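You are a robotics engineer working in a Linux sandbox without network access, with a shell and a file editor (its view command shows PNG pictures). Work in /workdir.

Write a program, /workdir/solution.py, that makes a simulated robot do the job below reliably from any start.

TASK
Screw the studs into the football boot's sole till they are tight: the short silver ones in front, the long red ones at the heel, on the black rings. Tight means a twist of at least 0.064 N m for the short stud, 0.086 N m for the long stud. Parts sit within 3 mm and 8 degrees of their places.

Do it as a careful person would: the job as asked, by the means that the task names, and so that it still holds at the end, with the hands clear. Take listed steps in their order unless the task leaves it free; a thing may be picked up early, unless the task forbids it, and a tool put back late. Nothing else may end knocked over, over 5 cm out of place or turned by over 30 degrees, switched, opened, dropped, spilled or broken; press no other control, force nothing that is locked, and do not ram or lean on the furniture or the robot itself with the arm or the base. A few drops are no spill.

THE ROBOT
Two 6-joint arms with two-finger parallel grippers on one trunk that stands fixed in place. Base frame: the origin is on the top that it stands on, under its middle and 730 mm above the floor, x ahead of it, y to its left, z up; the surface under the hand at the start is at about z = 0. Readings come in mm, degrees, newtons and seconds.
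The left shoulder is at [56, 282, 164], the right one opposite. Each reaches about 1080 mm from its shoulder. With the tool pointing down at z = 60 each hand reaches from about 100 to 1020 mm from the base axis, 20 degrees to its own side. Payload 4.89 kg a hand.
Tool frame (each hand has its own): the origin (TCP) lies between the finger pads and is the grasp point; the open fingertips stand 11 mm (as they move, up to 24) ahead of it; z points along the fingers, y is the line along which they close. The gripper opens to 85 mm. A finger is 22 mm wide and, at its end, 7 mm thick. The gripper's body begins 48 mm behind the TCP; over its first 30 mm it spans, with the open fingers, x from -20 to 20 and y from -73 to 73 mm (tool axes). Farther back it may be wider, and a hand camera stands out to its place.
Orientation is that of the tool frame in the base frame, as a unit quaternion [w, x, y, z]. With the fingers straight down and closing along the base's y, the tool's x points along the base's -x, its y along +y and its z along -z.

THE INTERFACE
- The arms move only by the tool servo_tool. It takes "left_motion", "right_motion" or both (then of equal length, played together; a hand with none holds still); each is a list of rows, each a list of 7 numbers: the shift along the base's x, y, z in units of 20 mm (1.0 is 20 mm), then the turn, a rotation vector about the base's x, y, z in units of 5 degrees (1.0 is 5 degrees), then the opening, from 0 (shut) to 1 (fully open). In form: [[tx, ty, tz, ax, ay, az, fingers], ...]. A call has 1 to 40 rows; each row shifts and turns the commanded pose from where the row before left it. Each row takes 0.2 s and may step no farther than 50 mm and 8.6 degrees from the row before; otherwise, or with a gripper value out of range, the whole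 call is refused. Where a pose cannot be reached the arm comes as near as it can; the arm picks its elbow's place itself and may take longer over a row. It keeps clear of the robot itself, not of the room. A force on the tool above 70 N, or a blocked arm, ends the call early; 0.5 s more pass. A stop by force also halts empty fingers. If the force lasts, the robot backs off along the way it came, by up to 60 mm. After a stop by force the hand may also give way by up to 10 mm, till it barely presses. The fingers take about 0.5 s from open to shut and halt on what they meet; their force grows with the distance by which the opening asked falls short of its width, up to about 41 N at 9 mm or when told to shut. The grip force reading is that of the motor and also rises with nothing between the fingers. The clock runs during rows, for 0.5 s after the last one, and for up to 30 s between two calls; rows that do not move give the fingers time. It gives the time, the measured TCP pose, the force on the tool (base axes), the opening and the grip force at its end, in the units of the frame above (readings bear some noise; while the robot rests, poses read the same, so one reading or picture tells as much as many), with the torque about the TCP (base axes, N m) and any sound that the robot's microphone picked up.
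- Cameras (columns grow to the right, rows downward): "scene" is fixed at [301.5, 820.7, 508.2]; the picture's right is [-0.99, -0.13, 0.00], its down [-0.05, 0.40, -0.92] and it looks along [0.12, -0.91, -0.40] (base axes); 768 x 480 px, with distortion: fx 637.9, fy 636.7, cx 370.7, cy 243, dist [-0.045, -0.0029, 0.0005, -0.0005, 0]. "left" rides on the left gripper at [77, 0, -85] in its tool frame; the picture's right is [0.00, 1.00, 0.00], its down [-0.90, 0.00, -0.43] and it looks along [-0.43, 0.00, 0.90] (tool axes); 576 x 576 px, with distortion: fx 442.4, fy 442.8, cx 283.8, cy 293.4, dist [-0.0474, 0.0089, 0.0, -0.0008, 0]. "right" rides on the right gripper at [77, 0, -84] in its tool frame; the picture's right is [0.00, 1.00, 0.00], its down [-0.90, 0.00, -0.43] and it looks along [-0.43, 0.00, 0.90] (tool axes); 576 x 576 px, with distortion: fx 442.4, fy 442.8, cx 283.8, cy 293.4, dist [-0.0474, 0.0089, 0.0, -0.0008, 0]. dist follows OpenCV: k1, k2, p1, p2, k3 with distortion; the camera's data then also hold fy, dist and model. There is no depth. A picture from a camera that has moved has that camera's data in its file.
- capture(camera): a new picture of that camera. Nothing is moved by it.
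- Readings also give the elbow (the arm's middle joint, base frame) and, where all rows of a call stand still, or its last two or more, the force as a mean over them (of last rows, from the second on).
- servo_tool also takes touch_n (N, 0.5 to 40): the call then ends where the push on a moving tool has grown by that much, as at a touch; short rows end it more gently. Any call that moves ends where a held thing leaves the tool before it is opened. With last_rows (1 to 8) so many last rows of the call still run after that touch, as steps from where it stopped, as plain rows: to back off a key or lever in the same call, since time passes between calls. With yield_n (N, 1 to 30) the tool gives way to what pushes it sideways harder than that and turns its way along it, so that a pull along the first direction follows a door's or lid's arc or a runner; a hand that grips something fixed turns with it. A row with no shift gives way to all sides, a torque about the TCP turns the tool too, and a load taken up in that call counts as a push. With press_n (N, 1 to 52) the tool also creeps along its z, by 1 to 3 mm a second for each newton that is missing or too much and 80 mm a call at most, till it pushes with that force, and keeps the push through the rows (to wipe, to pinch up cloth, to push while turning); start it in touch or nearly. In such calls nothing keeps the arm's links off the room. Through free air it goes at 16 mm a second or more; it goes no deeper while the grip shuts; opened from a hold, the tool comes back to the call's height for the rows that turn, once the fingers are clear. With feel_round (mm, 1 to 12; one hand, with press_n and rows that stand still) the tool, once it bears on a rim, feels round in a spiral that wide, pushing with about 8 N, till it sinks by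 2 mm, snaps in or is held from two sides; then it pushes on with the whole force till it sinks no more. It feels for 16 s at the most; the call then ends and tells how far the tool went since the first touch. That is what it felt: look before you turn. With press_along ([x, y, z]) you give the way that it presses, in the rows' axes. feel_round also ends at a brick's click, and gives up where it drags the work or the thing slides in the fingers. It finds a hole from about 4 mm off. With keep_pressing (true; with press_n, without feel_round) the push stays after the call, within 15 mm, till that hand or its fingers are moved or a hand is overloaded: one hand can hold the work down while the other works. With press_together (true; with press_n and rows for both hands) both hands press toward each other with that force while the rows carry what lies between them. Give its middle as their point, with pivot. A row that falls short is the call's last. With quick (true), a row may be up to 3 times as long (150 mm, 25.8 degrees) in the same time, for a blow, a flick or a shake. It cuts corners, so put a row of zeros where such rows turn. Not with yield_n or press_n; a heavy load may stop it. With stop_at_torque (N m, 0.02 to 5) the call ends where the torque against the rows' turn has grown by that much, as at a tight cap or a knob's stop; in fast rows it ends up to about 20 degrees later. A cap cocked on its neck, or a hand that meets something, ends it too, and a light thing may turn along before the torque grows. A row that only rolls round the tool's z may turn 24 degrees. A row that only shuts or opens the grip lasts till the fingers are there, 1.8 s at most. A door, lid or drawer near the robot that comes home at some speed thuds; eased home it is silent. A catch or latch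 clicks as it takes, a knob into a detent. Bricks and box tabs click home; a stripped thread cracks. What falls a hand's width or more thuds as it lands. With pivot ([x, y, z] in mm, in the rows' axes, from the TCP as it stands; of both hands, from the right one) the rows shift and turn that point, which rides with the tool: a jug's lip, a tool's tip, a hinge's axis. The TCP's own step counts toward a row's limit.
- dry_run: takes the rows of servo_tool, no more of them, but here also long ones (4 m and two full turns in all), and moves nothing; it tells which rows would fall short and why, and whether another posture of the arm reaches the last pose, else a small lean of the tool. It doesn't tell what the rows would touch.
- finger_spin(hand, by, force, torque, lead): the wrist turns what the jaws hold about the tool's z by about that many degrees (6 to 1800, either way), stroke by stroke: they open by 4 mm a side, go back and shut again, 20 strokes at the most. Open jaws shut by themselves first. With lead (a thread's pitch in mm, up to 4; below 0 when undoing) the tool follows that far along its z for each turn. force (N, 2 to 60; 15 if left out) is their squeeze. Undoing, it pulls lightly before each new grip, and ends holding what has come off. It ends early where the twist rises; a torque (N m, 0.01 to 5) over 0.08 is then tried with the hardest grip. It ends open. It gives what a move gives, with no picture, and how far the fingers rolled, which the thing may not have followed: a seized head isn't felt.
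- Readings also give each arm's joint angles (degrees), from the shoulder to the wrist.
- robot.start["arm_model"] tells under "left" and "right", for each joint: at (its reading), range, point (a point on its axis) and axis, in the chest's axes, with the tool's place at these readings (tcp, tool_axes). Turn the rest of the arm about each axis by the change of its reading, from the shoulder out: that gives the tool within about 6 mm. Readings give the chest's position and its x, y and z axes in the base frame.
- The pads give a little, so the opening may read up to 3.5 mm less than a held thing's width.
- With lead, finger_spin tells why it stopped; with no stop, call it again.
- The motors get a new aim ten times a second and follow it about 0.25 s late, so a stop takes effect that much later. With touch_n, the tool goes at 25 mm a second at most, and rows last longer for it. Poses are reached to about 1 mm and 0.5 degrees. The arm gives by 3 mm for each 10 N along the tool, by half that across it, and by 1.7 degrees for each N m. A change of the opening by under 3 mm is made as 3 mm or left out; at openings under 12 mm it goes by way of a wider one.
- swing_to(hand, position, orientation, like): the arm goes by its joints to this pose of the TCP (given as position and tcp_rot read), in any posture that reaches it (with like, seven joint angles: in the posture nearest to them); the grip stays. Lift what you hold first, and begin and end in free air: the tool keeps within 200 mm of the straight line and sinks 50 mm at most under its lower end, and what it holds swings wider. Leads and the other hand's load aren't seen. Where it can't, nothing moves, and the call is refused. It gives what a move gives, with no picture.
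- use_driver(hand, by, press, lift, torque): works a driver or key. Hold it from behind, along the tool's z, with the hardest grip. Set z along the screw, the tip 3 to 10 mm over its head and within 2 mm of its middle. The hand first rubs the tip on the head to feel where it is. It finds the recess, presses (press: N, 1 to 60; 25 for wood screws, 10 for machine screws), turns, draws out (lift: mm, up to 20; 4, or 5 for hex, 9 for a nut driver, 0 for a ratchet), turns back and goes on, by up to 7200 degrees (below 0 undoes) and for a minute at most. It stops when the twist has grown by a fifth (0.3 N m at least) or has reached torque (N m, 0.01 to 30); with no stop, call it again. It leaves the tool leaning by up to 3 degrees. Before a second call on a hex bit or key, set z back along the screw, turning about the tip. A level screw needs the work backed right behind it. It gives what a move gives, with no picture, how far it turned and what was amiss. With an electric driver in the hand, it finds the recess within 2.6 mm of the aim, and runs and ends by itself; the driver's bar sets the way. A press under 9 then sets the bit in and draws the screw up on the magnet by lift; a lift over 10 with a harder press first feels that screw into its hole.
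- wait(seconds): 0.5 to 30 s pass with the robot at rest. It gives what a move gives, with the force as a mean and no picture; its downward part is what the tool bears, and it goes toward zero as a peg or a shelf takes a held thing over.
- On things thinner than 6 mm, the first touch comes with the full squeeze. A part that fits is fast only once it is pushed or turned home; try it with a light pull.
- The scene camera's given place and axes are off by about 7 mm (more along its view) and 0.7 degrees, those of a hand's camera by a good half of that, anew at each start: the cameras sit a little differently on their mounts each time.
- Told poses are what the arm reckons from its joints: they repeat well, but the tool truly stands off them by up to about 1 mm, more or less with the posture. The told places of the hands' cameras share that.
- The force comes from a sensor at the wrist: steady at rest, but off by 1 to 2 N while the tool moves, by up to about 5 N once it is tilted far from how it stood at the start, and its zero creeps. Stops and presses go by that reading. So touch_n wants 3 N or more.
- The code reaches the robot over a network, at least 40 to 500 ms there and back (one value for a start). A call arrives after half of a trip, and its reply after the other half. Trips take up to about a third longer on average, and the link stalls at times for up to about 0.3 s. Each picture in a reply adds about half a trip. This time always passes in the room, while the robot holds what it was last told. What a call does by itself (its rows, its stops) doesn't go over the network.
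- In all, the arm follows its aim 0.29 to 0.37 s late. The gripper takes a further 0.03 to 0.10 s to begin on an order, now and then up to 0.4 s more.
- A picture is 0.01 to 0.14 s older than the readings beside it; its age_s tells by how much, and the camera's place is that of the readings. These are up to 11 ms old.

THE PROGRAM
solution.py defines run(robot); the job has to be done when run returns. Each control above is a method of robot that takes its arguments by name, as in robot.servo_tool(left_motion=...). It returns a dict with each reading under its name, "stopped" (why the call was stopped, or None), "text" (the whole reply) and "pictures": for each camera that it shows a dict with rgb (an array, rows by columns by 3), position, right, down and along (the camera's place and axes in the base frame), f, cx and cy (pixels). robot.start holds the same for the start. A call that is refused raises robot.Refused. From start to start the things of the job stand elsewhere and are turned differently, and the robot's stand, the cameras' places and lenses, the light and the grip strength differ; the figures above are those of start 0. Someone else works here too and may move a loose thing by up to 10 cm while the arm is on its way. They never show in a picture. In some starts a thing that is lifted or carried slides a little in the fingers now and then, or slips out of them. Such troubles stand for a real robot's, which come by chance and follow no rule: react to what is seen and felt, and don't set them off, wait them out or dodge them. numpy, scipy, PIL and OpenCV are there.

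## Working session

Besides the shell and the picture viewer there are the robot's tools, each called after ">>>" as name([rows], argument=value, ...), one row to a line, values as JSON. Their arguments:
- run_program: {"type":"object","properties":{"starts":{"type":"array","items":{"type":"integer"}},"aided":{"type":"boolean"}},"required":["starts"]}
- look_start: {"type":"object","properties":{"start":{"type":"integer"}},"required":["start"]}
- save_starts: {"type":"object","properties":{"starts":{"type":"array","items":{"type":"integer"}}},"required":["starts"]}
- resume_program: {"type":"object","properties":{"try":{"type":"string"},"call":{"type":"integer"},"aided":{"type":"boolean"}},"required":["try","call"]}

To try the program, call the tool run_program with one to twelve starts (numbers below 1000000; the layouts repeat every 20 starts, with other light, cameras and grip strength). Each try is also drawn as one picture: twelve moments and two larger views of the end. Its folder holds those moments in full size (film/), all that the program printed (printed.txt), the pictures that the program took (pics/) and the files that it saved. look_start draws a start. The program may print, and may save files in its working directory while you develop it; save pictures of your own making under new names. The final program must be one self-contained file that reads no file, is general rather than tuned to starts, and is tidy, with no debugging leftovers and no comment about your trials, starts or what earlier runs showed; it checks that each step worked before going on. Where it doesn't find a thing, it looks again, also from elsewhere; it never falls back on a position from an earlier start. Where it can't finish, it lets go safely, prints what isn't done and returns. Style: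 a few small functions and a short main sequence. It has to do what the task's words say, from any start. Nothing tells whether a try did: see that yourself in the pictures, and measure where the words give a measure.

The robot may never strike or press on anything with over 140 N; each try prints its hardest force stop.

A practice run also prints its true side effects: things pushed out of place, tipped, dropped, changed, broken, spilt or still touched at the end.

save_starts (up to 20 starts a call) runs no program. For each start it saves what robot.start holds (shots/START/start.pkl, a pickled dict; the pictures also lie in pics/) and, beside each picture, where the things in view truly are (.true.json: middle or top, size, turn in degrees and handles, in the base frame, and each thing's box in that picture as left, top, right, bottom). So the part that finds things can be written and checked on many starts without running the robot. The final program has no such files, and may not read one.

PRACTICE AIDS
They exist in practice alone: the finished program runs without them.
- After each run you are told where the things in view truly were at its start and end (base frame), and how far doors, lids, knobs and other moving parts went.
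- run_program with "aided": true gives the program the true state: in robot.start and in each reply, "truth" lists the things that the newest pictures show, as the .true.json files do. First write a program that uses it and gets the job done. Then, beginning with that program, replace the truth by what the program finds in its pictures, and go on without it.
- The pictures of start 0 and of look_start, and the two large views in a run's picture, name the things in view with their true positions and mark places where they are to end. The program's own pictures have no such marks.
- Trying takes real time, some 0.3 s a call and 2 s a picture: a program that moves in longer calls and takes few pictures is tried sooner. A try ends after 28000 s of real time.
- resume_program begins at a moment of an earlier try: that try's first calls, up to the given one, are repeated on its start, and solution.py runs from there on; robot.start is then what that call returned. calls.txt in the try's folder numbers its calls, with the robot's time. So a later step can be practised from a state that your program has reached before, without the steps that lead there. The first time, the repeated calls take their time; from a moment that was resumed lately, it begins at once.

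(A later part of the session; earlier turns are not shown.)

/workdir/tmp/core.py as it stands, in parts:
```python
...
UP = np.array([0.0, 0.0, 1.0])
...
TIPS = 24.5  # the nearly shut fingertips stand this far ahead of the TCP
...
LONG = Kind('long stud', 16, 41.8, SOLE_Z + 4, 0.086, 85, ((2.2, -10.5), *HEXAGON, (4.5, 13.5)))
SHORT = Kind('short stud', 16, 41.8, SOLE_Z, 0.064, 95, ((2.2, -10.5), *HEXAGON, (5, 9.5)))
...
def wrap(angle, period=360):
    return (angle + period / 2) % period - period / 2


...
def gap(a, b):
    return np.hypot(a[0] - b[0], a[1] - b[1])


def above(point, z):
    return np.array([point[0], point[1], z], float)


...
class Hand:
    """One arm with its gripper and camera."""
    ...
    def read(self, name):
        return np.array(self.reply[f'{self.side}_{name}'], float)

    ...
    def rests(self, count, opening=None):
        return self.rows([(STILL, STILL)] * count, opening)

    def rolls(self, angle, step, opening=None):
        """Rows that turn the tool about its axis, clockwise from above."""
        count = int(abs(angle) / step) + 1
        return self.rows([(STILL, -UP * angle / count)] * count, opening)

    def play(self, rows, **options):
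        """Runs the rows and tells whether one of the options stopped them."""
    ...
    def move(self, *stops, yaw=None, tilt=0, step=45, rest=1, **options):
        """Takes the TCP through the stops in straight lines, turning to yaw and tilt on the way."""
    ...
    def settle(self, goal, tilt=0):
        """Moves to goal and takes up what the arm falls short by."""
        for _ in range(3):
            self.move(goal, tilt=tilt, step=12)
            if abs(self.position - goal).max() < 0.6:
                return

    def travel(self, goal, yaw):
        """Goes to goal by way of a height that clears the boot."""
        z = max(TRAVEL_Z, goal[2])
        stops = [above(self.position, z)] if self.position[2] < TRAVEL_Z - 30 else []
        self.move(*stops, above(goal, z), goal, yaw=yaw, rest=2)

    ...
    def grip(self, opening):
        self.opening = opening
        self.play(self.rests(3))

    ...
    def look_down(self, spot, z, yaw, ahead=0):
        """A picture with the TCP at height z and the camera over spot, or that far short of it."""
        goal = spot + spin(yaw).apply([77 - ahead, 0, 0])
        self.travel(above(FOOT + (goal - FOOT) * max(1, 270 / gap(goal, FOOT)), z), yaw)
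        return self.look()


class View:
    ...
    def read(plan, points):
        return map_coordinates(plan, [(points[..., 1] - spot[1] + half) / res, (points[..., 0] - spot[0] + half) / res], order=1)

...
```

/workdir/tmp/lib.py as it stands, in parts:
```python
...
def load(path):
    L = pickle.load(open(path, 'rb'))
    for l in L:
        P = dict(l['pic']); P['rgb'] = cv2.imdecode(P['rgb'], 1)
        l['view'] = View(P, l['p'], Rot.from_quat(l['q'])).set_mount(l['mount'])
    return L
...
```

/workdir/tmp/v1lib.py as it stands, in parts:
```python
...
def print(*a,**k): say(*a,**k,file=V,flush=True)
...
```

>>> run_program(starts=[181,183,184,186,188,189,190,191,202,205,216,219])

```text
start 181: the program ran to its end; ended at 927 s after 351 calls; force stops 0; side effects: none; picture: runs/028_start181/film.png
truly, at the start (base frame, mm): boot cradle middle [294.0, 213.0, 58.0], turned -33.0 degrees; spacer ring middle [280.0, -165.0, 26.0], turned -86.0 degrees; spacer ring middle [328.0, -162.0, 26.0], turned -86.0 degrees; short stud middle [271.0, -36.0, 20.0], turned -86.0 degrees; short stud middle [319.0, -32.0, 20.0], turned -86.0 degrees; short stud middle [274.0, -80.0, 20.0], turned -86.0 degrees; short stud middle [322.0, -76.0, 20.0], turned -86.0 degrees; long stud middle [277.0, -124.0, 22.0], turned -86.0 degrees; long stud middle [325.0, -120.0, 22.0], turned -86.0 degrees; boot stud leaflet middle [596.0, 71.0, 133.0], turned -93.0 degrees; pink t-shirt middle [649.0, 463.0, 46.0], its own corners (two of the hem, then the upper outer ends) [[747.0, 421.0, 2.0], [715.0, 440.0, 2.0], [746.0, 503.0, 31.0], [744.0, 489.0, 4.0]], the middle of its top edge [590.0, 485.0, 79.0], 12% lying open
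truly, at the end (base frame, mm): boot cradle middle [293.0, 211.0, 58.0], turned -33.0 degrees; spacer ring middle [226.0, 281.0, 114.0], turned -86.0 degrees; spacer ring middle [202.0, 243.0, 114.0], turned -85.0 degrees; short stud middle [370.0, 190.0, 116.0], turned -103.0 degrees; short stud middle [327.0, 223.0, 116.0], turned -164.0 degrees; short stud middle [296.0, 175.0, 116.0], turned -147.0 degrees; short stud middle [339.0, 143.0, 116.0], turned -129.0 degrees; long stud middle [226.0, 281.0, 122.0], turned -87.0 degrees; long stud middle [202.0, 243.0, 122.0], turned -84.0 degrees; boot stud leaflet middle [596.0, 71.0, 133.0], turned -93.0 degrees; stud block middle [299.0, -98.0, 14.0], turned -86.0 degrees

start 183: the program ran to its end; ended at 809 s after 319 calls; force stops 0; side effects: none; picture: runs/028_start183/film.png
truly, at the start (base frame, mm): boot cradle middle [307.0, 187.0, 58.0], turned -140.0 degrees; spacer ring middle [321.0, -166.0, 26.0], turned -90.0 degrees; spacer ring middle [369.0, -166.0, 26.0], turned -90.0 degrees; short stud middle [321.0, -36.0, 20.0], turned -90.0 degrees; short stud middle [369.0, -36.0, 20.0], turned -90.0 degrees; short stud middle [321.0, -80.0, 20.0], turned -90.0 degrees; short stud middle [369.0, -80.0, 20.0], turned -90.0 degrees; long stud middle [321.0, -124.0, 22.0], turned -90.0 degrees; long stud middle [369.0, -124.0, 22.0], turned -90.0 degrees; boot stud leaflet middle [673.0, -18.0, 133.0], turned -86.0 degrees; pink t-shirt middle [699.0, 463.0, 46.0], its own corners (two of the hem, then the upper outer ends) [[797.0, 421.0, 2.0], [765.0, 439.0, 2.0], [796.0, 503.0, 31.0], [794.0, 489.0, 4.0]], the middle of its top edge [640.0, 485.0, 79.0], 12% lying open
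truly, at the end (base frame, mm): boot cradle middle [306.0, 187.0, 58.0], turned -140.0 degrees; spacer ring middle [394.0, 229.0, 114.0], turned -91.0 degrees; spacer ring middle [365.0, 264.0, 114.0], turned -91.0 degrees; short stud middle [271.0, 195.0, 116.0], turned -90.0 degrees; short stud middle [308.0, 150.0, 116.0], turned -90.0 degrees; short stud middle [263.0, 120.0, 116.0], turned -90.0 degrees; short stud middle [227.0, 163.0, 116.0], turned -88.0 degrees; long stud middle [365.0, 264.0, 122.0], turned -89.0 degrees; long stud middle [393.0, 229.0, 122.0], turned -86.0 degrees; stud block middle [345.0, -100.0, 14.0], turned -90.0 degrees

start 184: the program ran to its end; ended at 927 s after 329 calls; force stops 0; side effects: none; picture: runs/028_start184/film.png
truly, at the start (base frame, mm): boot cradle middle [306.0, 191.0, 58.0], turned -144.0 degrees; spacer ring middle [330.0, -165.0, 26.0], turned -90.0 degrees; spacer ring middle [378.0, -165.0, 26.0], turned -90.0 degrees; short stud middle [330.0, -35.0, 20.0], turned -90.0 degrees; short stud middle [378.0, -35.0, 20.0], turned -90.0 degrees; short stud middle [330.0, -79.0, 20.0], turned -90.0 degrees; short stud middle [378.0, -79.0, 20.0], turned -90.0 degrees; long stud middle [330.0, -123.0, 22.0], turned -90.0 degrees; long stud middle [378.0, -123.0, 22.0], turned -90.0 degrees; boot stud leaflet middle [615.0, 33.0, 133.0], turned -100.0 degrees; stud block middle [354.0, -99.0, 14.0], turned -90.0 degrees; pink t-shirt middle [699.0, 464.0, 46.0], its own corners (two of the hem, then the upper outer ends) [[797.0, 421.0, 2.0], [765.0, 440.0, 2.0], [795.0, 503.0, 31.0], [794.0, 490.0, 4.0]], the middle of its top edge [640.0, 485.0, 79.0], 12% lying open
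truly, at the end (base frame, mm): boot cradle middle [307.0, 190.0, 58.0], turned -144.0 degrees; spacer ring middle [397.0, 227.0, 114.0], turned -91.0 degrees; spacer ring middle [371.0, 263.0, 114.0], turned -91.0 degrees; short stud middle [272.0, 201.0, 116.0], turned -84.0 degrees; short stud middle [306.0, 154.0, 116.0], turned -73.0 degrees; short stud middle [259.0, 127.0, 116.0], turned -86.0 degrees; short stud middle [226.0, 172.0, 116.0], turned -86.0 degrees; long stud middle [370.0, 263.0, 122.0], turned -88.0 degrees; long stud middle [396.0, 227.0, 122.0], turned -89.0 degrees; stud block middle [353.0, -98.0, 14.0], turned -90.0 degrees
Socket 3: stopped in row 3 (right hand): the held thing left the tool; the commanded pose is now the measured one

start 186: the program ran to its end; ended at 817 s after 306 calls; force stops 0; side effects: none; picture: runs/028_start186/film.png
truly, at the start (base frame, mm): boot cradle middle [320.0, 173.0, 58.0], turned -15.0 degrees; spacer ring middle [271.0, -216.0, 26.0], turned -90.0 degrees; spacer ring middle [319.0, -216.0, 26.0], turned -90.0 degrees; short stud middle [271.0, -86.0, 20.0], turned -90.0 degrees; short stud middle [319.0, -86.0, 20.0], turned -90.0 degrees; short stud middle [271.0, -130.0, 20.0], turned -90.0 degrees; short stud middle [319.0, -130.0, 20.0], turned -90.0 degrees; long stud middle [271.0, -174.0, 22.0], turned -90.0 degrees; long stud middle [319.0, -174.0, 22.0], turned -90.0 degrees; boot stud leaflet middle [598.0, -30.0, 133.0], turned -90.0 degrees; pink t-shirt middle [649.0, 414.0, 46.0], its own corners (two of the hem, then the upper outer ends) [[747.0, 371.0, 2.0], [715.0, 390.0, 2.0], [745.0, 453.0, 31.0], [744.0, 440.0, 4.0]], the middle of its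 top edge [590.0, 435.0, 79.0], 12% lying open
truly, at the end (base frame, mm): boot cradle middle [320.0, 172.0, 58.0], turned -15.0 degrees; spacer ring middle [235.0, 217.0, 114.0], turned -105.0 degrees; spacer ring middle [223.0, 174.0, 114.0], turned -91.0 degrees; short stud middle [333.0, 138.0, 116.0], turned -90.0 degrees; short stud middle [348.0, 194.0, 116.0], turned -90.0 degrees; short stud middle [399.0, 175.0, 116.0], turned -90.0 degrees; short stud middle [385.0, 121.0, 116.0], turned -89.0 degrees; long stud middle [235.0, 218.0, 122.0], turned -88.0 degrees; long stud middle [223.0, 174.0, 122.0], turned -89.0 degrees; boot stud leaflet middle [598.0, -30.0, 133.0], turned -90.0 degrees; stud block middle [295.0, -150.0, 14.0], turned -90.0 degrees

start 188: the program ran to its end; ended at 789 s after 277 calls; force stops 0; side effects: none; picture: runs/028_start188/film.png
truly, at the start (base frame, mm): boot cradle middle [314.0, 192.0, 58.0], turned 50.0 degrees; spacer ring middle [271.0, -216.0, 26.0], turned -90.0 degrees; spacer ring middle [319.0, -216.0, 26.0], turned -90.0 degrees; short stud middle [271.0, -86.0, 20.0], turned -90.0 degrees; short stud middle [319.0, -86.0, 20.0], turned -90.0 degrees; short stud middle [271.0, -130.0, 20.0], turned -90.0 degrees; short stud middle [319.0, -130.0, 20.0], turned -90.0 degrees; long stud middle [271.0, -174.0, 22.0], turned -90.0 degrees; long stud middle [319.0, -174.0, 22.0], turned -90.0 degrees; boot stud leaflet middle [627.0, -57.0, 133.0], turned -73.0 degrees; pink t-shirt middle [649.0, 414.0, 46.0], its own corners (two of the hem, then the upper outer ends) [[747.0, 371.0, 2.0], [715.0, 390.0, 2.0], [745.0, 453.0, 31.0], [744.0, 440.0, 4.0]], the middle of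 its top edge [590.0, 435.0, 79.0], 12% lying open
truly, at the end (base frame, mm): boot cradle middle [314.0, 192.0, 58.0], turned 50.0 degrees; spacer ring middle [236.0, 135.0, 114.0], turned -91.0 degrees; spacer ring middle [271.0, 105.0, 114.0], turned -91.0 degrees; short stud middle [345.0, 265.0, 116.0], turned -90.0 degrees; short stud middle [306.0, 227.0, 116.0], turned -85.0 degrees; short stud middle [351.0, 190.0, 116.0], turned -82.0 degrees; short stud middle [388.0, 229.0, 116.0], turned -85.0 degrees; long stud middle [236.0, 134.0, 122.0], turned -88.0 degrees; long stud middle [271.0, 105.0, 122.0], turned -90.0 degrees; pink t-shirt middle [649.0, 414.0, 46.0], its own corners (two of the hem, then the upper outer ends) [[747.0, 371.0, 2.0], [715.0, 390.0, 2.0], [745.0, 453.0, 31.0], [744.0, 440.0, 4.0]], the middle of its top edge [590.0, 435.0, 79.0], 12% lying open; boot stud leaflet middle [627.0, -57.0, 133.0], turned -73.0 degrees

start 189: the program ran to its end; ended at 867 s after 317 calls; force stops 0; side effects: none; picture: runs/028_start189/film.png
truly, at the start (base frame, mm): boot cradle middle [273.0, 216.0, 58.0], turned -61.0 degrees; spacer ring middle [271.0, -216.0, 26.0], turned -90.0 degrees; spacer ring middle [319.0, -216.0, 26.0], turned -90.0 degrees; short stud middle [271.0, -86.0, 20.0], turned -90.0 degrees; short stud middle [319.0, -86.0, 20.0], turned -90.0 degrees; short stud middle [271.0, -130.0, 20.0], turned -90.0 degrees; short stud middle [319.0, -130.0, 20.0], turned -90.0 degrees; long stud middle [271.0, -174.0, 22.0], turned -90.0 degrees; long stud middle [319.0, -174.0, 22.0], turned -90.0 degrees; boot stud leaflet middle [604.0, 1.0, 133.0], turned -92.0 degrees; pink t-shirt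 middle [649.0, 413.0, 46.0], its own corners (two of the hem, then the upper outer ends) [[747.0, 371.0, 2.0], [715.0, 390.0, 2.0], [746.0, 453.0, 31.0], [744.0, 439.0, 4.0]], the middle of its top edge [590.0, 435.0, 79.0], 12% lying open; stud block middle [295.0, -150.0, 14.0], turned -90.0 degrees
truly, at the end (base frame, mm): boot cradle middle [272.0, 215.0, 58.0], turned -61.0 degrees; spacer ring middle [246.0, 307.0, 114.0], turned -91.0 degrees; spacer ring middle [207.0, 286.0, 114.0], turned -113.0 degrees; short stud middle [308.0, 210.0, 116.0], turned -90.0 degrees; short stud middle [330.0, 160.0, 116.0], turned -90.0 degrees; short stud middle [258.0, 182.0, 116.0], turned -84.0 degrees; short stud middle [282.0, 133.0, 116.0], turned -90.0 degrees; long stud middle [207.0, 286.0, 122.0], turned -88.0 degrees; boot stud leaflet middle [604.0, 1.0, 133.0], turned -92.0 degrees; stud block middle [295.0, -150.0, 14.0], turned -90.0 degrees

start 190: the program ran to its end; ended at 887 s after 318 calls; force stops 0; side effects: none; picture: runs/028_start190/film.png
truly, at the start (base frame, mm): boot cradle middle [293.0, 200.0, 58.0], turned -173.0 degrees; spacer ring middle [271.0, -216.0, 26.0], turned -90.0 degrees; spacer ring middle [319.0, -216.0, 26.0], turned -90.0 degrees; short stud middle [271.0, -86.0, 20.0], turned -90.0 degrees; short stud middle [319.0, -86.0, 20.0], turned -90.0 degrees; short stud middle [271.0, -130.0, 20.0], turned -90.0 degrees; short stud middle [319.0, -130.0, 20.0], turned -90.0 degrees; long stud middle [271.0, -174.0, 22.0], turned -90.0 degrees; long stud middle [319.0, -174.0, 22.0], turned -90.0 degrees; boot stud leaflet middle [655.0, 28.0, 133.0], turned -102.0 degrees; stud block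 middle [295.0, -150.0, 14.0], turned -90.0 degrees
truly, at the end (base frame, mm): boot cradle middle [293.0, 199.0, 58.0], turned -173.0 degrees; spacer ring middle [389.0, 189.0, 114.0], turned -91.0 degrees; spacer ring middle [383.0, 234.0, 114.0], turned -91.0 degrees; short stud middle [267.0, 225.0, 116.0], turned -90.0 degrees; short stud middle [220.0, 166.0, 116.0], turned -90.0 degrees; short stud middle [275.0, 168.0, 116.0], turned -88.0 degrees; short stud middle [214.0, 221.0, 116.0], turned -91.0 degrees; long stud middle [389.0, 188.0, 122.0], turned -88.0 degrees; long stud middle [383.0, 233.0, 122.0], turned -91.0 degrees

start 191: the program ran to its end; ended at 830 s after 287 calls; force stops 0; side effects: none; picture: runs/028_start191/film.png
truly, at the start (base frame, mm): boot cradle middle [213.0, 211.0, 58.0], turned -126.0 degrees; spacer ring middle [221.0, -166.0, 26.0], turned -90.0 degrees; spacer ring middle [269.0, -166.0, 26.0], turned -90.0 degrees; short stud middle [221.0, -36.0, 20.0], turned -90.0 degrees; short stud middle [269.0, -36.0, 20.0], turned -90.0 degrees; short stud middle [221.0, -80.0, 20.0], turned -90.0 degrees; short stud middle [269.0, -80.0, 20.0], turned -90.0 degrees; long stud middle [221.0, -124.0, 22.0], turned -90.0 degrees; long stud middle [269.0, -124.0, 22.0], turned -90.0 degrees; boot stud leaflet middle [604.0, 57.0, 133.0], turned -85.0 degrees; stud block middle [245.0, -100.0, 14.0], turned -90.0 degrees; pink t-shirt middle [599.0, 464.0, 46.0], its own corners (two of the hem, then the upper outer ends) [[697.0, 421.0, 2.0], [665.0, 440.0, 2.0], [695.0, 503.0, 31.0], [694.0, 490.0, 4.0]], the middle of its top edge [540.0, 485.0, 79.0], 12% lying open
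truly, at the end (base frame, mm): boot cradle middle [213.0, 211.0, 58.0], turned -126.0 degrees; spacer ring middle [287.0, 273.0, 114.0], turned -91.0 degrees; spacer ring middle [251.0, 299.0, 114.0], turned -91.0 degrees; short stud middle [177.0, 210.0, 116.0], turned -90.0 degrees; short stud middle [224.0, 176.0, 116.0], turned -90.0 degrees; short stud middle [188.0, 135.0, 116.0], turned -90.0 degrees; short stud middle [142.0, 168.0, 116.0], turned -90.0 degrees; long stud middle [287.0, 273.0, 122.0], turned -88.0 degrees; long stud middle [251.0, 300.0, 122.0], turned -90.0 degrees; stud block middle [245.0, -100.0, 14.0], turned -90.0 degrees

start 202: the program ran to its end; ended at 837 s after 333 calls; force stops 0; side effects: none; picture: runs/028_start202/film.png
truly, at the start (base frame, mm): boot cradle middle [380.0, 192.0, 58.0], turned 92.0 degrees; spacer ring middle [321.0, -216.0, 26.0], turned -90.0 degrees; spacer ring middle [369.0, -216.0, 26.0], turned -90.0 degrees; short stud middle [321.0, -86.0, 20.0], turned -90.0 degrees; short stud middle [369.0, -86.0, 20.0], turned -90.0 degrees; short stud middle [321.0, -130.0, 20.0], turned -90.0 degrees; short stud middle [369.0, -130.0, 20.0], turned -90.0 degrees; long stud middle [321.0, -174.0, 22.0], turned -90.0 degrees; long stud middle [369.0, -174.0, 22.0], turned -90.0 degrees; boot stud leaflet middle [629.0, -19.0, 133.0], turned -72.0 degrees; pink t-shirt middle [699.0, 413.0, 46.0], its own corners (two of the hem, then the upper outer ends) [[797.0, 371.0, 2.0], [765.0, 389.0, 2.0], [796.0, 453.0, 31.0], [794.0, 439.0, 4.0]], the middle of its top edge [640.0, 435.0, 79.0], 12% lying open; stud block middle [345.0, -150.0, 14.0], turned -90.0 degrees
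truly, at the end (base frame, mm): boot cradle middle [380.0, 192.0, 58.0], turned 92.0 degrees; spacer ring middle [360.0, 97.0, 114.0], turned -91.0 degrees; spacer ring middle [405.0, 98.0, 114.0], turned -91.0 degrees; short stud middle [410.0, 269.0, 116.0], turned -90.0 degrees; short stud middle [350.0, 213.0, 116.0], turned -90.0 degrees; short stud middle [408.0, 215.0, 116.0], turned -90.0 degrees; short stud middle [354.0, 267.0, 116.0], turned -90.0 degrees; long stud middle [360.0, 97.0, 122.0], turned -88.0 degrees; long stud middle [405.0, 99.0, 122.0], turned -131.0 degrees; pink t-shirt middle [699.0, 413.0, 46.0], its own corners (two of the hem, then the upper outer ends) [[797.0, 371.0, 2.0], [765.0, 389.0, 2.0], [796.0, 453.0, 31.0], [794.0, 439.0, 4.0]], the middle of its top edge [640.0, 435.0, 79.0], 12% lying open; boot stud leaflet middle [629.0, -19.0, 133.0], turned -72.0 degrees

start 205: the program ran to its end; ended at 776 s after 289 calls; force stops 0; side effects: none; picture: runs/028_start205/film.png
truly, at the start (base frame, mm): boot cradle middle [238.0, 80.0, 58.0], turned -158.0 degrees; spacer ring middle [271.0, -216.0, 26.0], turned -90.0 degrees; spacer ring middle [319.0, -216.0, 26.0], turned -90.0 degrees; short stud middle [271.0, -86.0, 20.0], turned -90.0 degrees; short stud middle [319.0, -86.0, 20.0], turned -90.0 degrees; short stud middle [271.0, -130.0, 20.0], turned -90.0 degrees; short stud middle [319.0, -130.0, 20.0], turned -90.0 degrees; long stud middle [271.0, -174.0, 22.0], turned -90.0 degrees; long stud middle [319.0, -174.0, 22.0], turned -90.0 degrees; boot stud leaflet middle [629.0, -57.0, 133.0], turned -94.0 degrees; pink t-shirt middle [649.0, 414.0, 46.0], its own corners (two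 of the hem, then the upper outer ends) [[747.0, 371.0, 2.0], [715.0, 390.0, 2.0], [745.0, 453.0, 31.0], [744.0, 440.0, 4.0]], the middle of its top edge [590.0, 435.0, 79.0], 12% lying open; stud block middle [295.0, -150.0, 14.0], turned -90.0 degrees
truly, at the end (base frame, mm): boot cradle middle [237.0, 79.0, 58.0], turned -158.0 degrees; spacer ring middle [333.0, 94.0, 114.0], turned -91.0 degrees; spacer ring middle [316.0, 135.0, 114.0], turned -91.0 degrees; short stud middle [175.0, 29.0, 116.0], turned -80.0 degrees; short stud middle [227.0, 44.0, 116.0], turned -85.0 degrees; short stud middle [206.0, 98.0, 116.0], turned -91.0 degrees; short stud middle [155.0, 81.0, 116.0], turned -86.0 degrees; long stud middle [333.0, 93.0, 122.0], turned -90.0 degrees; long stud middle [316.0, 135.0, 122.0], turned -91.0 degrees; stud block middle [295.0, -150.0, 14.0], turned -90.0 degrees

start 216: the program ran to its end; ended at 789 s after 301 calls; force stops 0; side effects: none; picture: runs/028_start216/film.png
truly, at the start (base frame, mm): boot cradle middle [370.0, 110.0, 58.0], turned 112.0 degrees; spacer ring middle [321.0, -216.0, 26.0], turned -90.0 degrees; spacer ring middle [369.0, -216.0, 26.0], turned -90.0 degrees; short stud middle [321.0, -86.0, 20.0], turned -90.0 degrees; short stud middle [369.0, -86.0, 20.0], turned -90.0 degrees; short stud middle [321.0, -130.0, 20.0], turned -90.0 degrees; short stud middle [369.0, -130.0, 20.0], turned -90.0 degrees; long stud middle [321.0, -174.0, 22.0], turned -90.0 degrees; long stud middle [369.0, -174.0, 22.0], turned -90.0 degrees; boot stud leaflet middle [662.0, -28.0, 133.0], turned -91.0 degrees; stud block middle [345.0, -150.0, 14.0], turned -90.0 degrees
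truly, at the end (base frame, mm): boot cradle middle [370.0, 109.0, 58.0], turned 112.0 degrees; spacer ring middle [384.0, 13.0, 114.0], turned -75.0 degrees; spacer ring middle [425.0, 30.0, 114.0], turned -91.0 degrees; short stud middle [372.0, 192.0, 116.0], turned -91.0 degrees; short stud middle [335.0, 119.0, 116.0], turned -91.0 degrees; short stud middle [389.0, 140.0, 116.0], turned -90.0 degrees; short stud middle [320.0, 171.0, 116.0], turned -91.0 degrees; long stud middle [384.0, 13.0, 122.0], turned -90.0 degrees; long stud middle [425.0, 30.0, 122.0], turned -92.0 degrees; boot stud leaflet middle [662.0, -28.0, 133.0], turned -91.0 degrees; stud block middle [344.0, -150.0, 14.0], turned -90.0 degrees

start 219: the program ran to its end; ended at 750 s after 294 calls; force stops 0; side effects: none; picture: runs/028_start219/film.png
truly, at the start (base frame, mm): boot cradle middle [287.0, 219.0, 58.0], turned -106.0 degrees; spacer ring middle [221.0, -166.0, 26.0], turned -90.0 degrees; spacer ring middle [269.0, -166.0, 26.0], turned -90.0 degrees; short stud middle [221.0, -36.0, 20.0], turned -90.0 degrees; short stud middle [269.0, -36.0, 20.0], turned -90.0 degrees; short stud middle [221.0, -80.0, 20.0], turned -90.0 degrees; short stud middle [269.0, -80.0, 20.0], turned -90.0 degrees; long stud middle [221.0, -124.0, 22.0], turned -90.0 degrees; long stud middle [269.0, -124.0, 22.0], turned -90.0 degrees; boot stud leaflet middle [545.0, 40.0, 133.0], turned -84.0 degrees; pink t-shirt middle [599.0, 464.0, 46.0], its own corners (two of the hem, then the upper outer ends) [[697.0, 421.0, 2.0], [665.0, 440.0, 2.0], [696.0, 503.0, 31.0], [694.0, 489.0, 4.0]], the middle of its top edge [540.0, 485.0, 79.0], 12% lying open
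truly, at the end (base frame, mm): boot cradle middle [287.0, 219.0, 58.0], turned -106.0 degrees; spacer ring middle [335.0, 303.0, 114.0], turned -91.0 degrees; spacer ring middle [292.0, 315.0, 114.0], turned -90.0 degrees; short stud middle [236.0, 155.0, 116.0], turned -90.0 degrees; short stud middle [309.0, 190.0, 116.0], turned -90.0 degrees; short stud middle [253.0, 206.0, 116.0], turned -90.0 degrees; short stud middle [289.0, 139.0, 116.0], turned -90.0 degrees; long stud middle [335.0, 303.0, 122.0], turned -91.0 degrees; long stud middle [292.0, 315.0, 122.0], turned -92.0 degrees; stud block middle [245.0, -100.0, 14.0], turned -90.0 degrees; boot stud leaflet middle [545.0, 40.0, 133.0], turned -84.0 degrees
```

View /workdir/runs/028_start189/film.png

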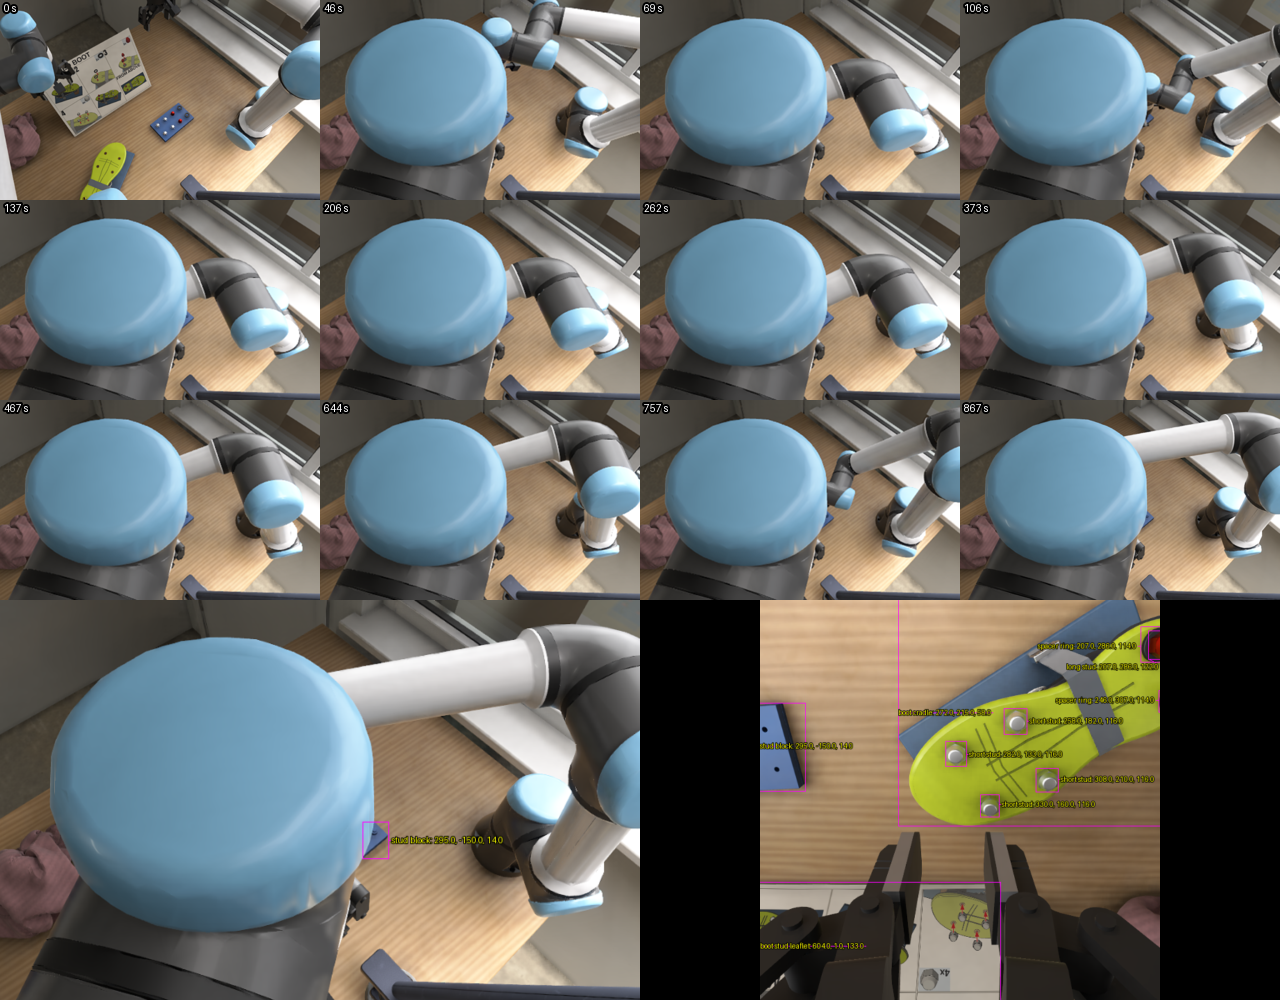

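```bash
cd /workdir; ls runs/028_start189 runs/028_start189/film | head -40; cat runs/028_start189/printed.txt | head; echo; tail -30 runs/028_start181/calls.txt | cut -c1-200; for d in runs/028_*; do echo $d $(cat $d/printed.txt | wc -l); done
```

```text
runs/028_start189:
calls.txt
film
film.png
pics
printed.txt
solution.py

runs/028_start189/film:
00_0s.png
01_46s.png
02_69s.png
03_106s.png
04_137s.png
05_206s.png
06_262s.png
07_373s.png
08_467s.png
09_644s.png
10_757s.png
11_867s.png

322 823.5 s servo_tool
323 827.0 s servo_tool
324 828.7 s servo_tool
325 830.8 s servo_tool
326 832.0 s servo_tool
327 833.3 s servo_tool
328 838.6 s servo_tool
329 842.5 s servo_tool
330 847.9 s servo_tool
331 851.4 s servo_tool
332 856.9 s servo_tool
333 860.8 s servo_tool
334 866.1 s servo_tool
335 869.9 s servo_tool
336 875.4 s servo_tool
337 883.3 s servo_tool
338 888.8 s servo_tool
339 899.0 s servo_tool
340 905.4 s servo_tool
341 911.6 s servo_tool
342 913.0 s servo_tool
343 914.5 s servo_tool
344 916.0 s servo_tool
345 917.5 s servo_tool
346 919.0 s servo_tool
347 920.5 s servo_tool
348 922.0 s servo_tool
349 923.6 s servo_tool
350 925.1 s servo_tool
351 926.8 s servo_tool
runs/028_start181 0
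runs/028_start183 0
runs/028_start184 1
runs/028_start186 0
runs/028_start188 0
runs/028_start189 0
runs/028_start190 0
runs/028_start191 0
runs/028_start202 0
runs/028_start205 0
runs/028_start216 0
runs/028_start219 0
```

```bash
cd /workdir; python - <<'E'
import pickle
L=pickle.load(open('runs/027_start161/log.pkl','rb'))
for t in L[-1]['truth']:
    if 'stud' in t['name'] or 'boot' in t['name']: print(t)
E
ls tmp/*.py
```

```text
tmp/b1.py
tmp/b2.py
tmp/base.py
tmp/core.py
tmp/core_v2.py
tmp/core_v3.py
tmp/core_v4.py
tmp/core_v5.py
tmp/debug.py
tmp/drops.py
tmp/dump.py
tmp/hidden.py
tmp/lib.py
tmp/loose.py
tmp/loose_skin.py
tmp/lost.py
tmp/mont.py
tmp/probe1.py
tmp/probe2.py
tmp/probe3.py
tmp/probe4.py
tmp/recall.py
tmp/recall2.py
tmp/ringchk.py
tmp/scores.py
tmp/show.py
tmp/story.py
tmp/t1.py
tmp/t10.py
tmp/t11.py
tmp/t12.py
tmp/t13.py
tmp/t14.py
tmp/t15.py
tmp/t16.py
tmp/t2.py
tmp/t3.py
tmp/t4.py
tmp/t5.py
tmp/t6.py
tmp/t7.py
tmp/t8.py
tmp/t9.py
tmp/trans.py
tmp/updown.py
tmp/v1.py
tmp/v1lib.py
tmp/vis0.py
```

```bash
cd /workdir; python - <<'E'
import pickle
L=pickle.load(open('runs/027_start161/log.pkl','rb'))
seen=set()
for l in L:
  for t in l['truth']:
    if t['name'] not in seen: seen.add(t['name']); print(str(t)[:400])
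E
```

```text
{'name': 'boot cradle', 'centre': [294.0, 213.0, 58.0], 'size': [280.0, 120.0, 116.0], 'yaw': -33.0, 'tilt': 0, 'foot_top_z': [0.0, 116.0]}
{'name': 'spacer ring', 'centre': [280.0, -165.0, 26.0], 'size': [22.0, 22.0, 4.0], 'yaw': -86.0, 'tilt': 0, 'foot_top_z': [24.0, 28.0]}
{'name': 'short stud', 'centre': [271.0, -36.0, 20.0], 'size': [16.0, 18.0, 20.0], 'yaw': -86.0, 'tilt': 0, 'foot_top_z': [10.0, 30.0]}
{'name': 'long stud', 'centre': [277.0, -124.0, 22.0], 'size': [16.0, 18.0, 24.0], 'yaw': -86.0, 'tilt': 0, 'foot_top_z': [10.0, 34.0]}
{'name': 'boot stud leaflet', 'centre': [596.0, 71.0, 133.0], 'size': [420.0, 193.0, 265.0], 'yaw': -93.0, 'tilt': 0, 'foot_top_z': [0.0, 265.0]}
{'name': 'stud block', 'centre': [299.0, -98.0, 14.0], 'size': [170.0, 100.0, 27.0], 'yaw': -86.0, 'tilt': 0, 'foot_top_z': [0.0, 27.0]}
{'name': 'pink t-shirt', 'centre': [649.0, 463.0, 46.0], 'corners': [[729.0, 558.0, 5.0], [603.0, 581.0, 10.0], [562.0, 377.0, 67.0], [744.0, 362.0, 15.0]], 'top_z': 141.0, 'own_corners': [[747.0, 421.0, 2.0], [715.0, 440.0, 2.0], [746.0, 503.0, 31.0], [744.0, 489.0, 4.0]], 'lies_open': 0.12, 'neck': [590.0, 485.0, 79.0]}
```

```bash
cd /workdir; cat > tmp/twist.py <<'E'


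# ---- probe: how far does each fitted stud turn on before the twist passes its limit?
def studs(robot):
    return [t for t in robot.capture(camera='right')['truth'] if t['name'] in ('short stud', 'long stud', 'spacer ring', 'boot cradle')]
def run(robot):
    hand = Hand(robot, 'right'); hand.opening = 26
    hand.move(above(hand.position, 300))
    boot = next(t for t in studs(robot) if t['name'] == 'boot cradle')
    hand.look_down(above(boot['centre'], 0), 300, wrap(boot['yaw'] + 90, 180), 90)
    things = studs(robot)
    for t in things: print(t['name'], t['centre'], t['yaw'], t['tilt'])
    for t in things:
        kind = {'short stud': SHORT, 'long stud': LONG}.get(t['name'])
        if kind is None: continue
        c = np.array(t['centre'], float)
        hand.opening = 26
        hand.travel(above(c, 178), 60 + wrap(t['yaw'] + 90 - 60, 60))
        socket = above(c, kind.seat_z + TIPS + 2.3)
        hand.move(socket + 10 * UP, step=10); hand.settle(socket); hand.grip(0); hand.play(hand.rests(3))
        log = [float(hand.read('torque')[2])]; w = hand.wrist
        for _ in range(25):
            hand.play(hand.rolls(1.0, 5) + hand.rests(2)); log.append(float(hand.read('torque')[2]))
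            if log[-1] > kind.twist + 0.02: break
        rolled, op = hand.wrist - w, hand.read('opening')
        hand.grip(26); hand.move(above(hand.position, 180), step=20)
        now = min((s for s in studs(robot) if s['name'] == t['name']), key=lambda s: gap(s['centre'], c))
        print(t['name'], 'opening', op, 'rolled', round(rolled, 1), 'yaw', t['yaw'], '->', now['yaw'], 'torque', log)
E
cat tmp/core.py tmp/twist.py > solution.py; python -c "import solution"
```

```text
(no output)
```

>>> resume_program(try="028_start181", call=351, aided=true)

```text
start 181: the program ran to its end; ended at 1019 s after 63 calls; force stops 0; side effects: none; picture: runs/029_start181/film.png
truly, at the start (base frame, mm): boot cradle middle [294.0, 213.0, 58.0], turned -33.0 degrees; spacer ring middle [280.0, -165.0, 26.0], turned -86.0 degrees; spacer ring middle [328.0, -162.0, 26.0], turned -86.0 degrees; short stud middle [271.0, -36.0, 20.0], turned -86.0 degrees; short stud middle [319.0, -32.0, 20.0], turned -86.0 degrees; short stud middle [274.0, -80.0, 20.0], turned -86.0 degrees; short stud middle [322.0, -76.0, 20.0], turned -86.0 degrees; long stud middle [277.0, -124.0, 22.0], turned -86.0 degrees; long stud middle [325.0, -120.0, 22.0], turned -86.0 degrees; boot stud leaflet middle [596.0, 71.0, 133.0], turned -93.0 degrees; pink t-shirt middle [649.0, 463.0, 46.0], its own corners (two of the hem, then the upper outer ends) [[747.0, 421.0, 2.0], [715.0, 440.0, 2.0], [746.0, 503.0, 31.0], [744.0, 489.0, 4.0]], the middle of its top edge [590.0, 485.0, 79.0], 12% lying open
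truly, at the end (base frame, mm): boot cradle middle [293.0, 211.0, 58.0], turned -33.0 degrees; spacer ring middle [226.0, 281.0, 114.0], turned -86.0 degrees; spacer ring middle [202.0, 243.0, 114.0], turned -85.0 degrees; short stud middle [370.0, 190.0, 116.0], turned -103.0 degrees; short stud middle [327.0, 223.0, 116.0], turned -164.0 degrees; short stud middle [296.0, 175.0, 116.0], turned -147.0 degrees; short stud middle [339.0, 143.0, 116.0], turned -129.0 degrees; long stud middle [226.0, 281.0, 122.0], turned -87.0 degrees; long stud middle [202.0, 243.0, 122.0], turned -84.0 degrees; stud block middle [299.0, -98.0, 14.0], turned -86.0 degrees; boot stud leaflet middle [596.0, 71.0, 133.0], turned -93.0 degrees
boot cradle [293.0, 211.0, 58.0] -33.0 0
spacer ring [226.0, 281.0, 114.0] -86.0 0
spacer ring [202.0, 243.0, 114.0] -85.0 0
short stud [370.0, 190.0, 116.0] -103.0 0
short stud [327.0, 223.0, 116.0] -164.0 0
short stud [296.0, 175.0, 116.0] -147.0 0
short stud [339.0, 143.0, 116.0] -129.0 0
long stud [226.0, 281.0, 122.0] -87.0 0
long stud [202.0, 243.0, 122.0] -84.0 0
short stud opening 16.0 rolled 0.7 yaw -103.0 -> -103.0 torque [0.0, 0.1]
short stud opening 16.0 rolled 1.0 yaw -164.0 -> -164.0 torque [-0.02, 0.1]
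short stud opening 16.0 rolled 0.8 yaw -147.0 -> -147.0 torque [0.0, 0.12]
short stud opening 16.0 rolled 0.8 yaw -129.0 -> -129.0 torque [0.01, 0.09]
long stud opening 16.0 rolled 1.0 yaw -87.0 -> -87.0 torque [-0.02, 0.15]
long stud opening 16.4 rolled 1.8 yaw -84.0 -> -84.0 torque [0.01, 0.08, 0.12]
```

>>> resume_program(try="028_start189", call=317, aided=true)

```text
start 189: the program ran to its end; ended at 957 s after 62 calls; force stops 0; side effects: none; picture: runs/030_start189/film.png
truly, at the start (base frame, mm): boot cradle middle [273.0, 216.0, 58.0], turned -61.0 degrees; spacer ring middle [271.0, -216.0, 26.0], turned -90.0 degrees; spacer ring middle [319.0, -216.0, 26.0], turned -90.0 degrees; short stud middle [271.0, -86.0, 20.0], turned -90.0 degrees; short stud middle [319.0, -86.0, 20.0], turned -90.0 degrees; short stud middle [271.0, -130.0, 20.0], turned -90.0 degrees; short stud middle [319.0, -130.0, 20.0], turned -90.0 degrees; long stud middle [271.0, -174.0, 22.0], turned -90.0 degrees; long stud middle [319.0, -174.0, 22.0], turned -90.0 degrees; boot stud leaflet middle [604.0, 1.0, 133.0], turned -92.0 degrees; pink t-shirt middle [649.0, 413.0, 46.0], its own corners (two of the hem, then the upper outer ends) [[747.0, 371.0, 2.0], [715.0, 390.0, 2.0], [746.0, 453.0, 31.0], [744.0, 439.0, 4.0]], the middle of its top edge [590.0, 435.0, 79.0], 12% lying open; stud block middle [295.0, -150.0, 14.0], turned -90.0 degrees
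truly, at the end (base frame, mm): boot cradle middle [272.0, 215.0, 58.0], turned -61.0 degrees; spacer ring middle [246.0, 307.0, 114.0], turned -91.0 degrees; spacer ring middle [207.0, 286.0, 114.0], turned -113.0 degrees; short stud middle [258.0, 181.0, 116.0], turned -84.0 degrees; long stud middle [246.0, 308.0, 122.0], turned -88.0 degrees; long stud middle [207.0, 286.0, 122.0], turned -88.0 degrees
boot cradle [272.0, 215.0, 58.0] -61.0 0
spacer ring [246.0, 307.0, 114.0] -91.0 0
spacer ring [207.0, 286.0, 114.0] -113.0 0
short stud [308.0, 210.0, 116.0] -90.0 0
short stud [330.0, 160.0, 116.0] -90.0 0
short stud [258.0, 182.0, 116.0] -84.0 0
short stud [282.0, 133.0, 116.0] -90.0 0
long stud [246.0, 308.0, 122.0] -88.0 0
long stud [207.0, 286.0, 122.0] -88.0 0
short stud opening 16.1 rolled 0.8 yaw -90.0 -> -90.0 torque [0.02, 0.12]
short stud opening 16.1 rolled 1.5 yaw -90.0 -> -90.0 torque [0.01, 0.08, 0.21]
short stud opening 16.1 rolled 0.8 yaw -84.0 -> -84.0 torque [0.0, 0.13]
short stud opening 16.1 rolled 0.7 yaw -90.0 -> -90.0 torque [0.01, 0.11]
long stud opening 16.1 rolled 0.8 yaw -88.0 -> -88.0 torque [0.03, 0.16]
long stud opening 16.1 rolled 0.7 yaw -88.0 -> -88.0 torque [0.03, 0.17]
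```

```bash
cd /workdir; cp tmp/core.py solution.py; for d in runs/028_*; do cmp solution.py $d/solution.py || echo differs $d; done; python -c "import solution; print('imports ok')"; grep -c -i -E "truth|pickle|open\(|probe" solution.py; tail -16 solution.py; cat runs/028_start184/printed.txt
```

```text
imports ok
0
def run(robot):
    hand, bench = Hand(robot, 'right'), Bench()
    try:
        fold_away(Hand(robot, 'left'))
        hand.move(above(hand.position, 350), [330, -100, 330], yaw=0)
        bench.survey(hand)
        for kind, number in STEPS:
            if kind is not LONG or (RING, number) in bench.fitted:
                fit(hand, bench, kind, number)
        hand.move(above(hand.position, 280))
    except (Trouble, robot.Refused) as trouble:
        print(f'Stopped: {trouble}')
        let_go(hand, bench)
    for kind, number in STEPS:
        if (kind, number) not in bench.fitted:
            print(f'Not done: the {kind.name} of socket {number + 1}')
Socket 3: stopped in row 3 (right hand): the held thing left the tool; the commanded pose is now the measured one
```

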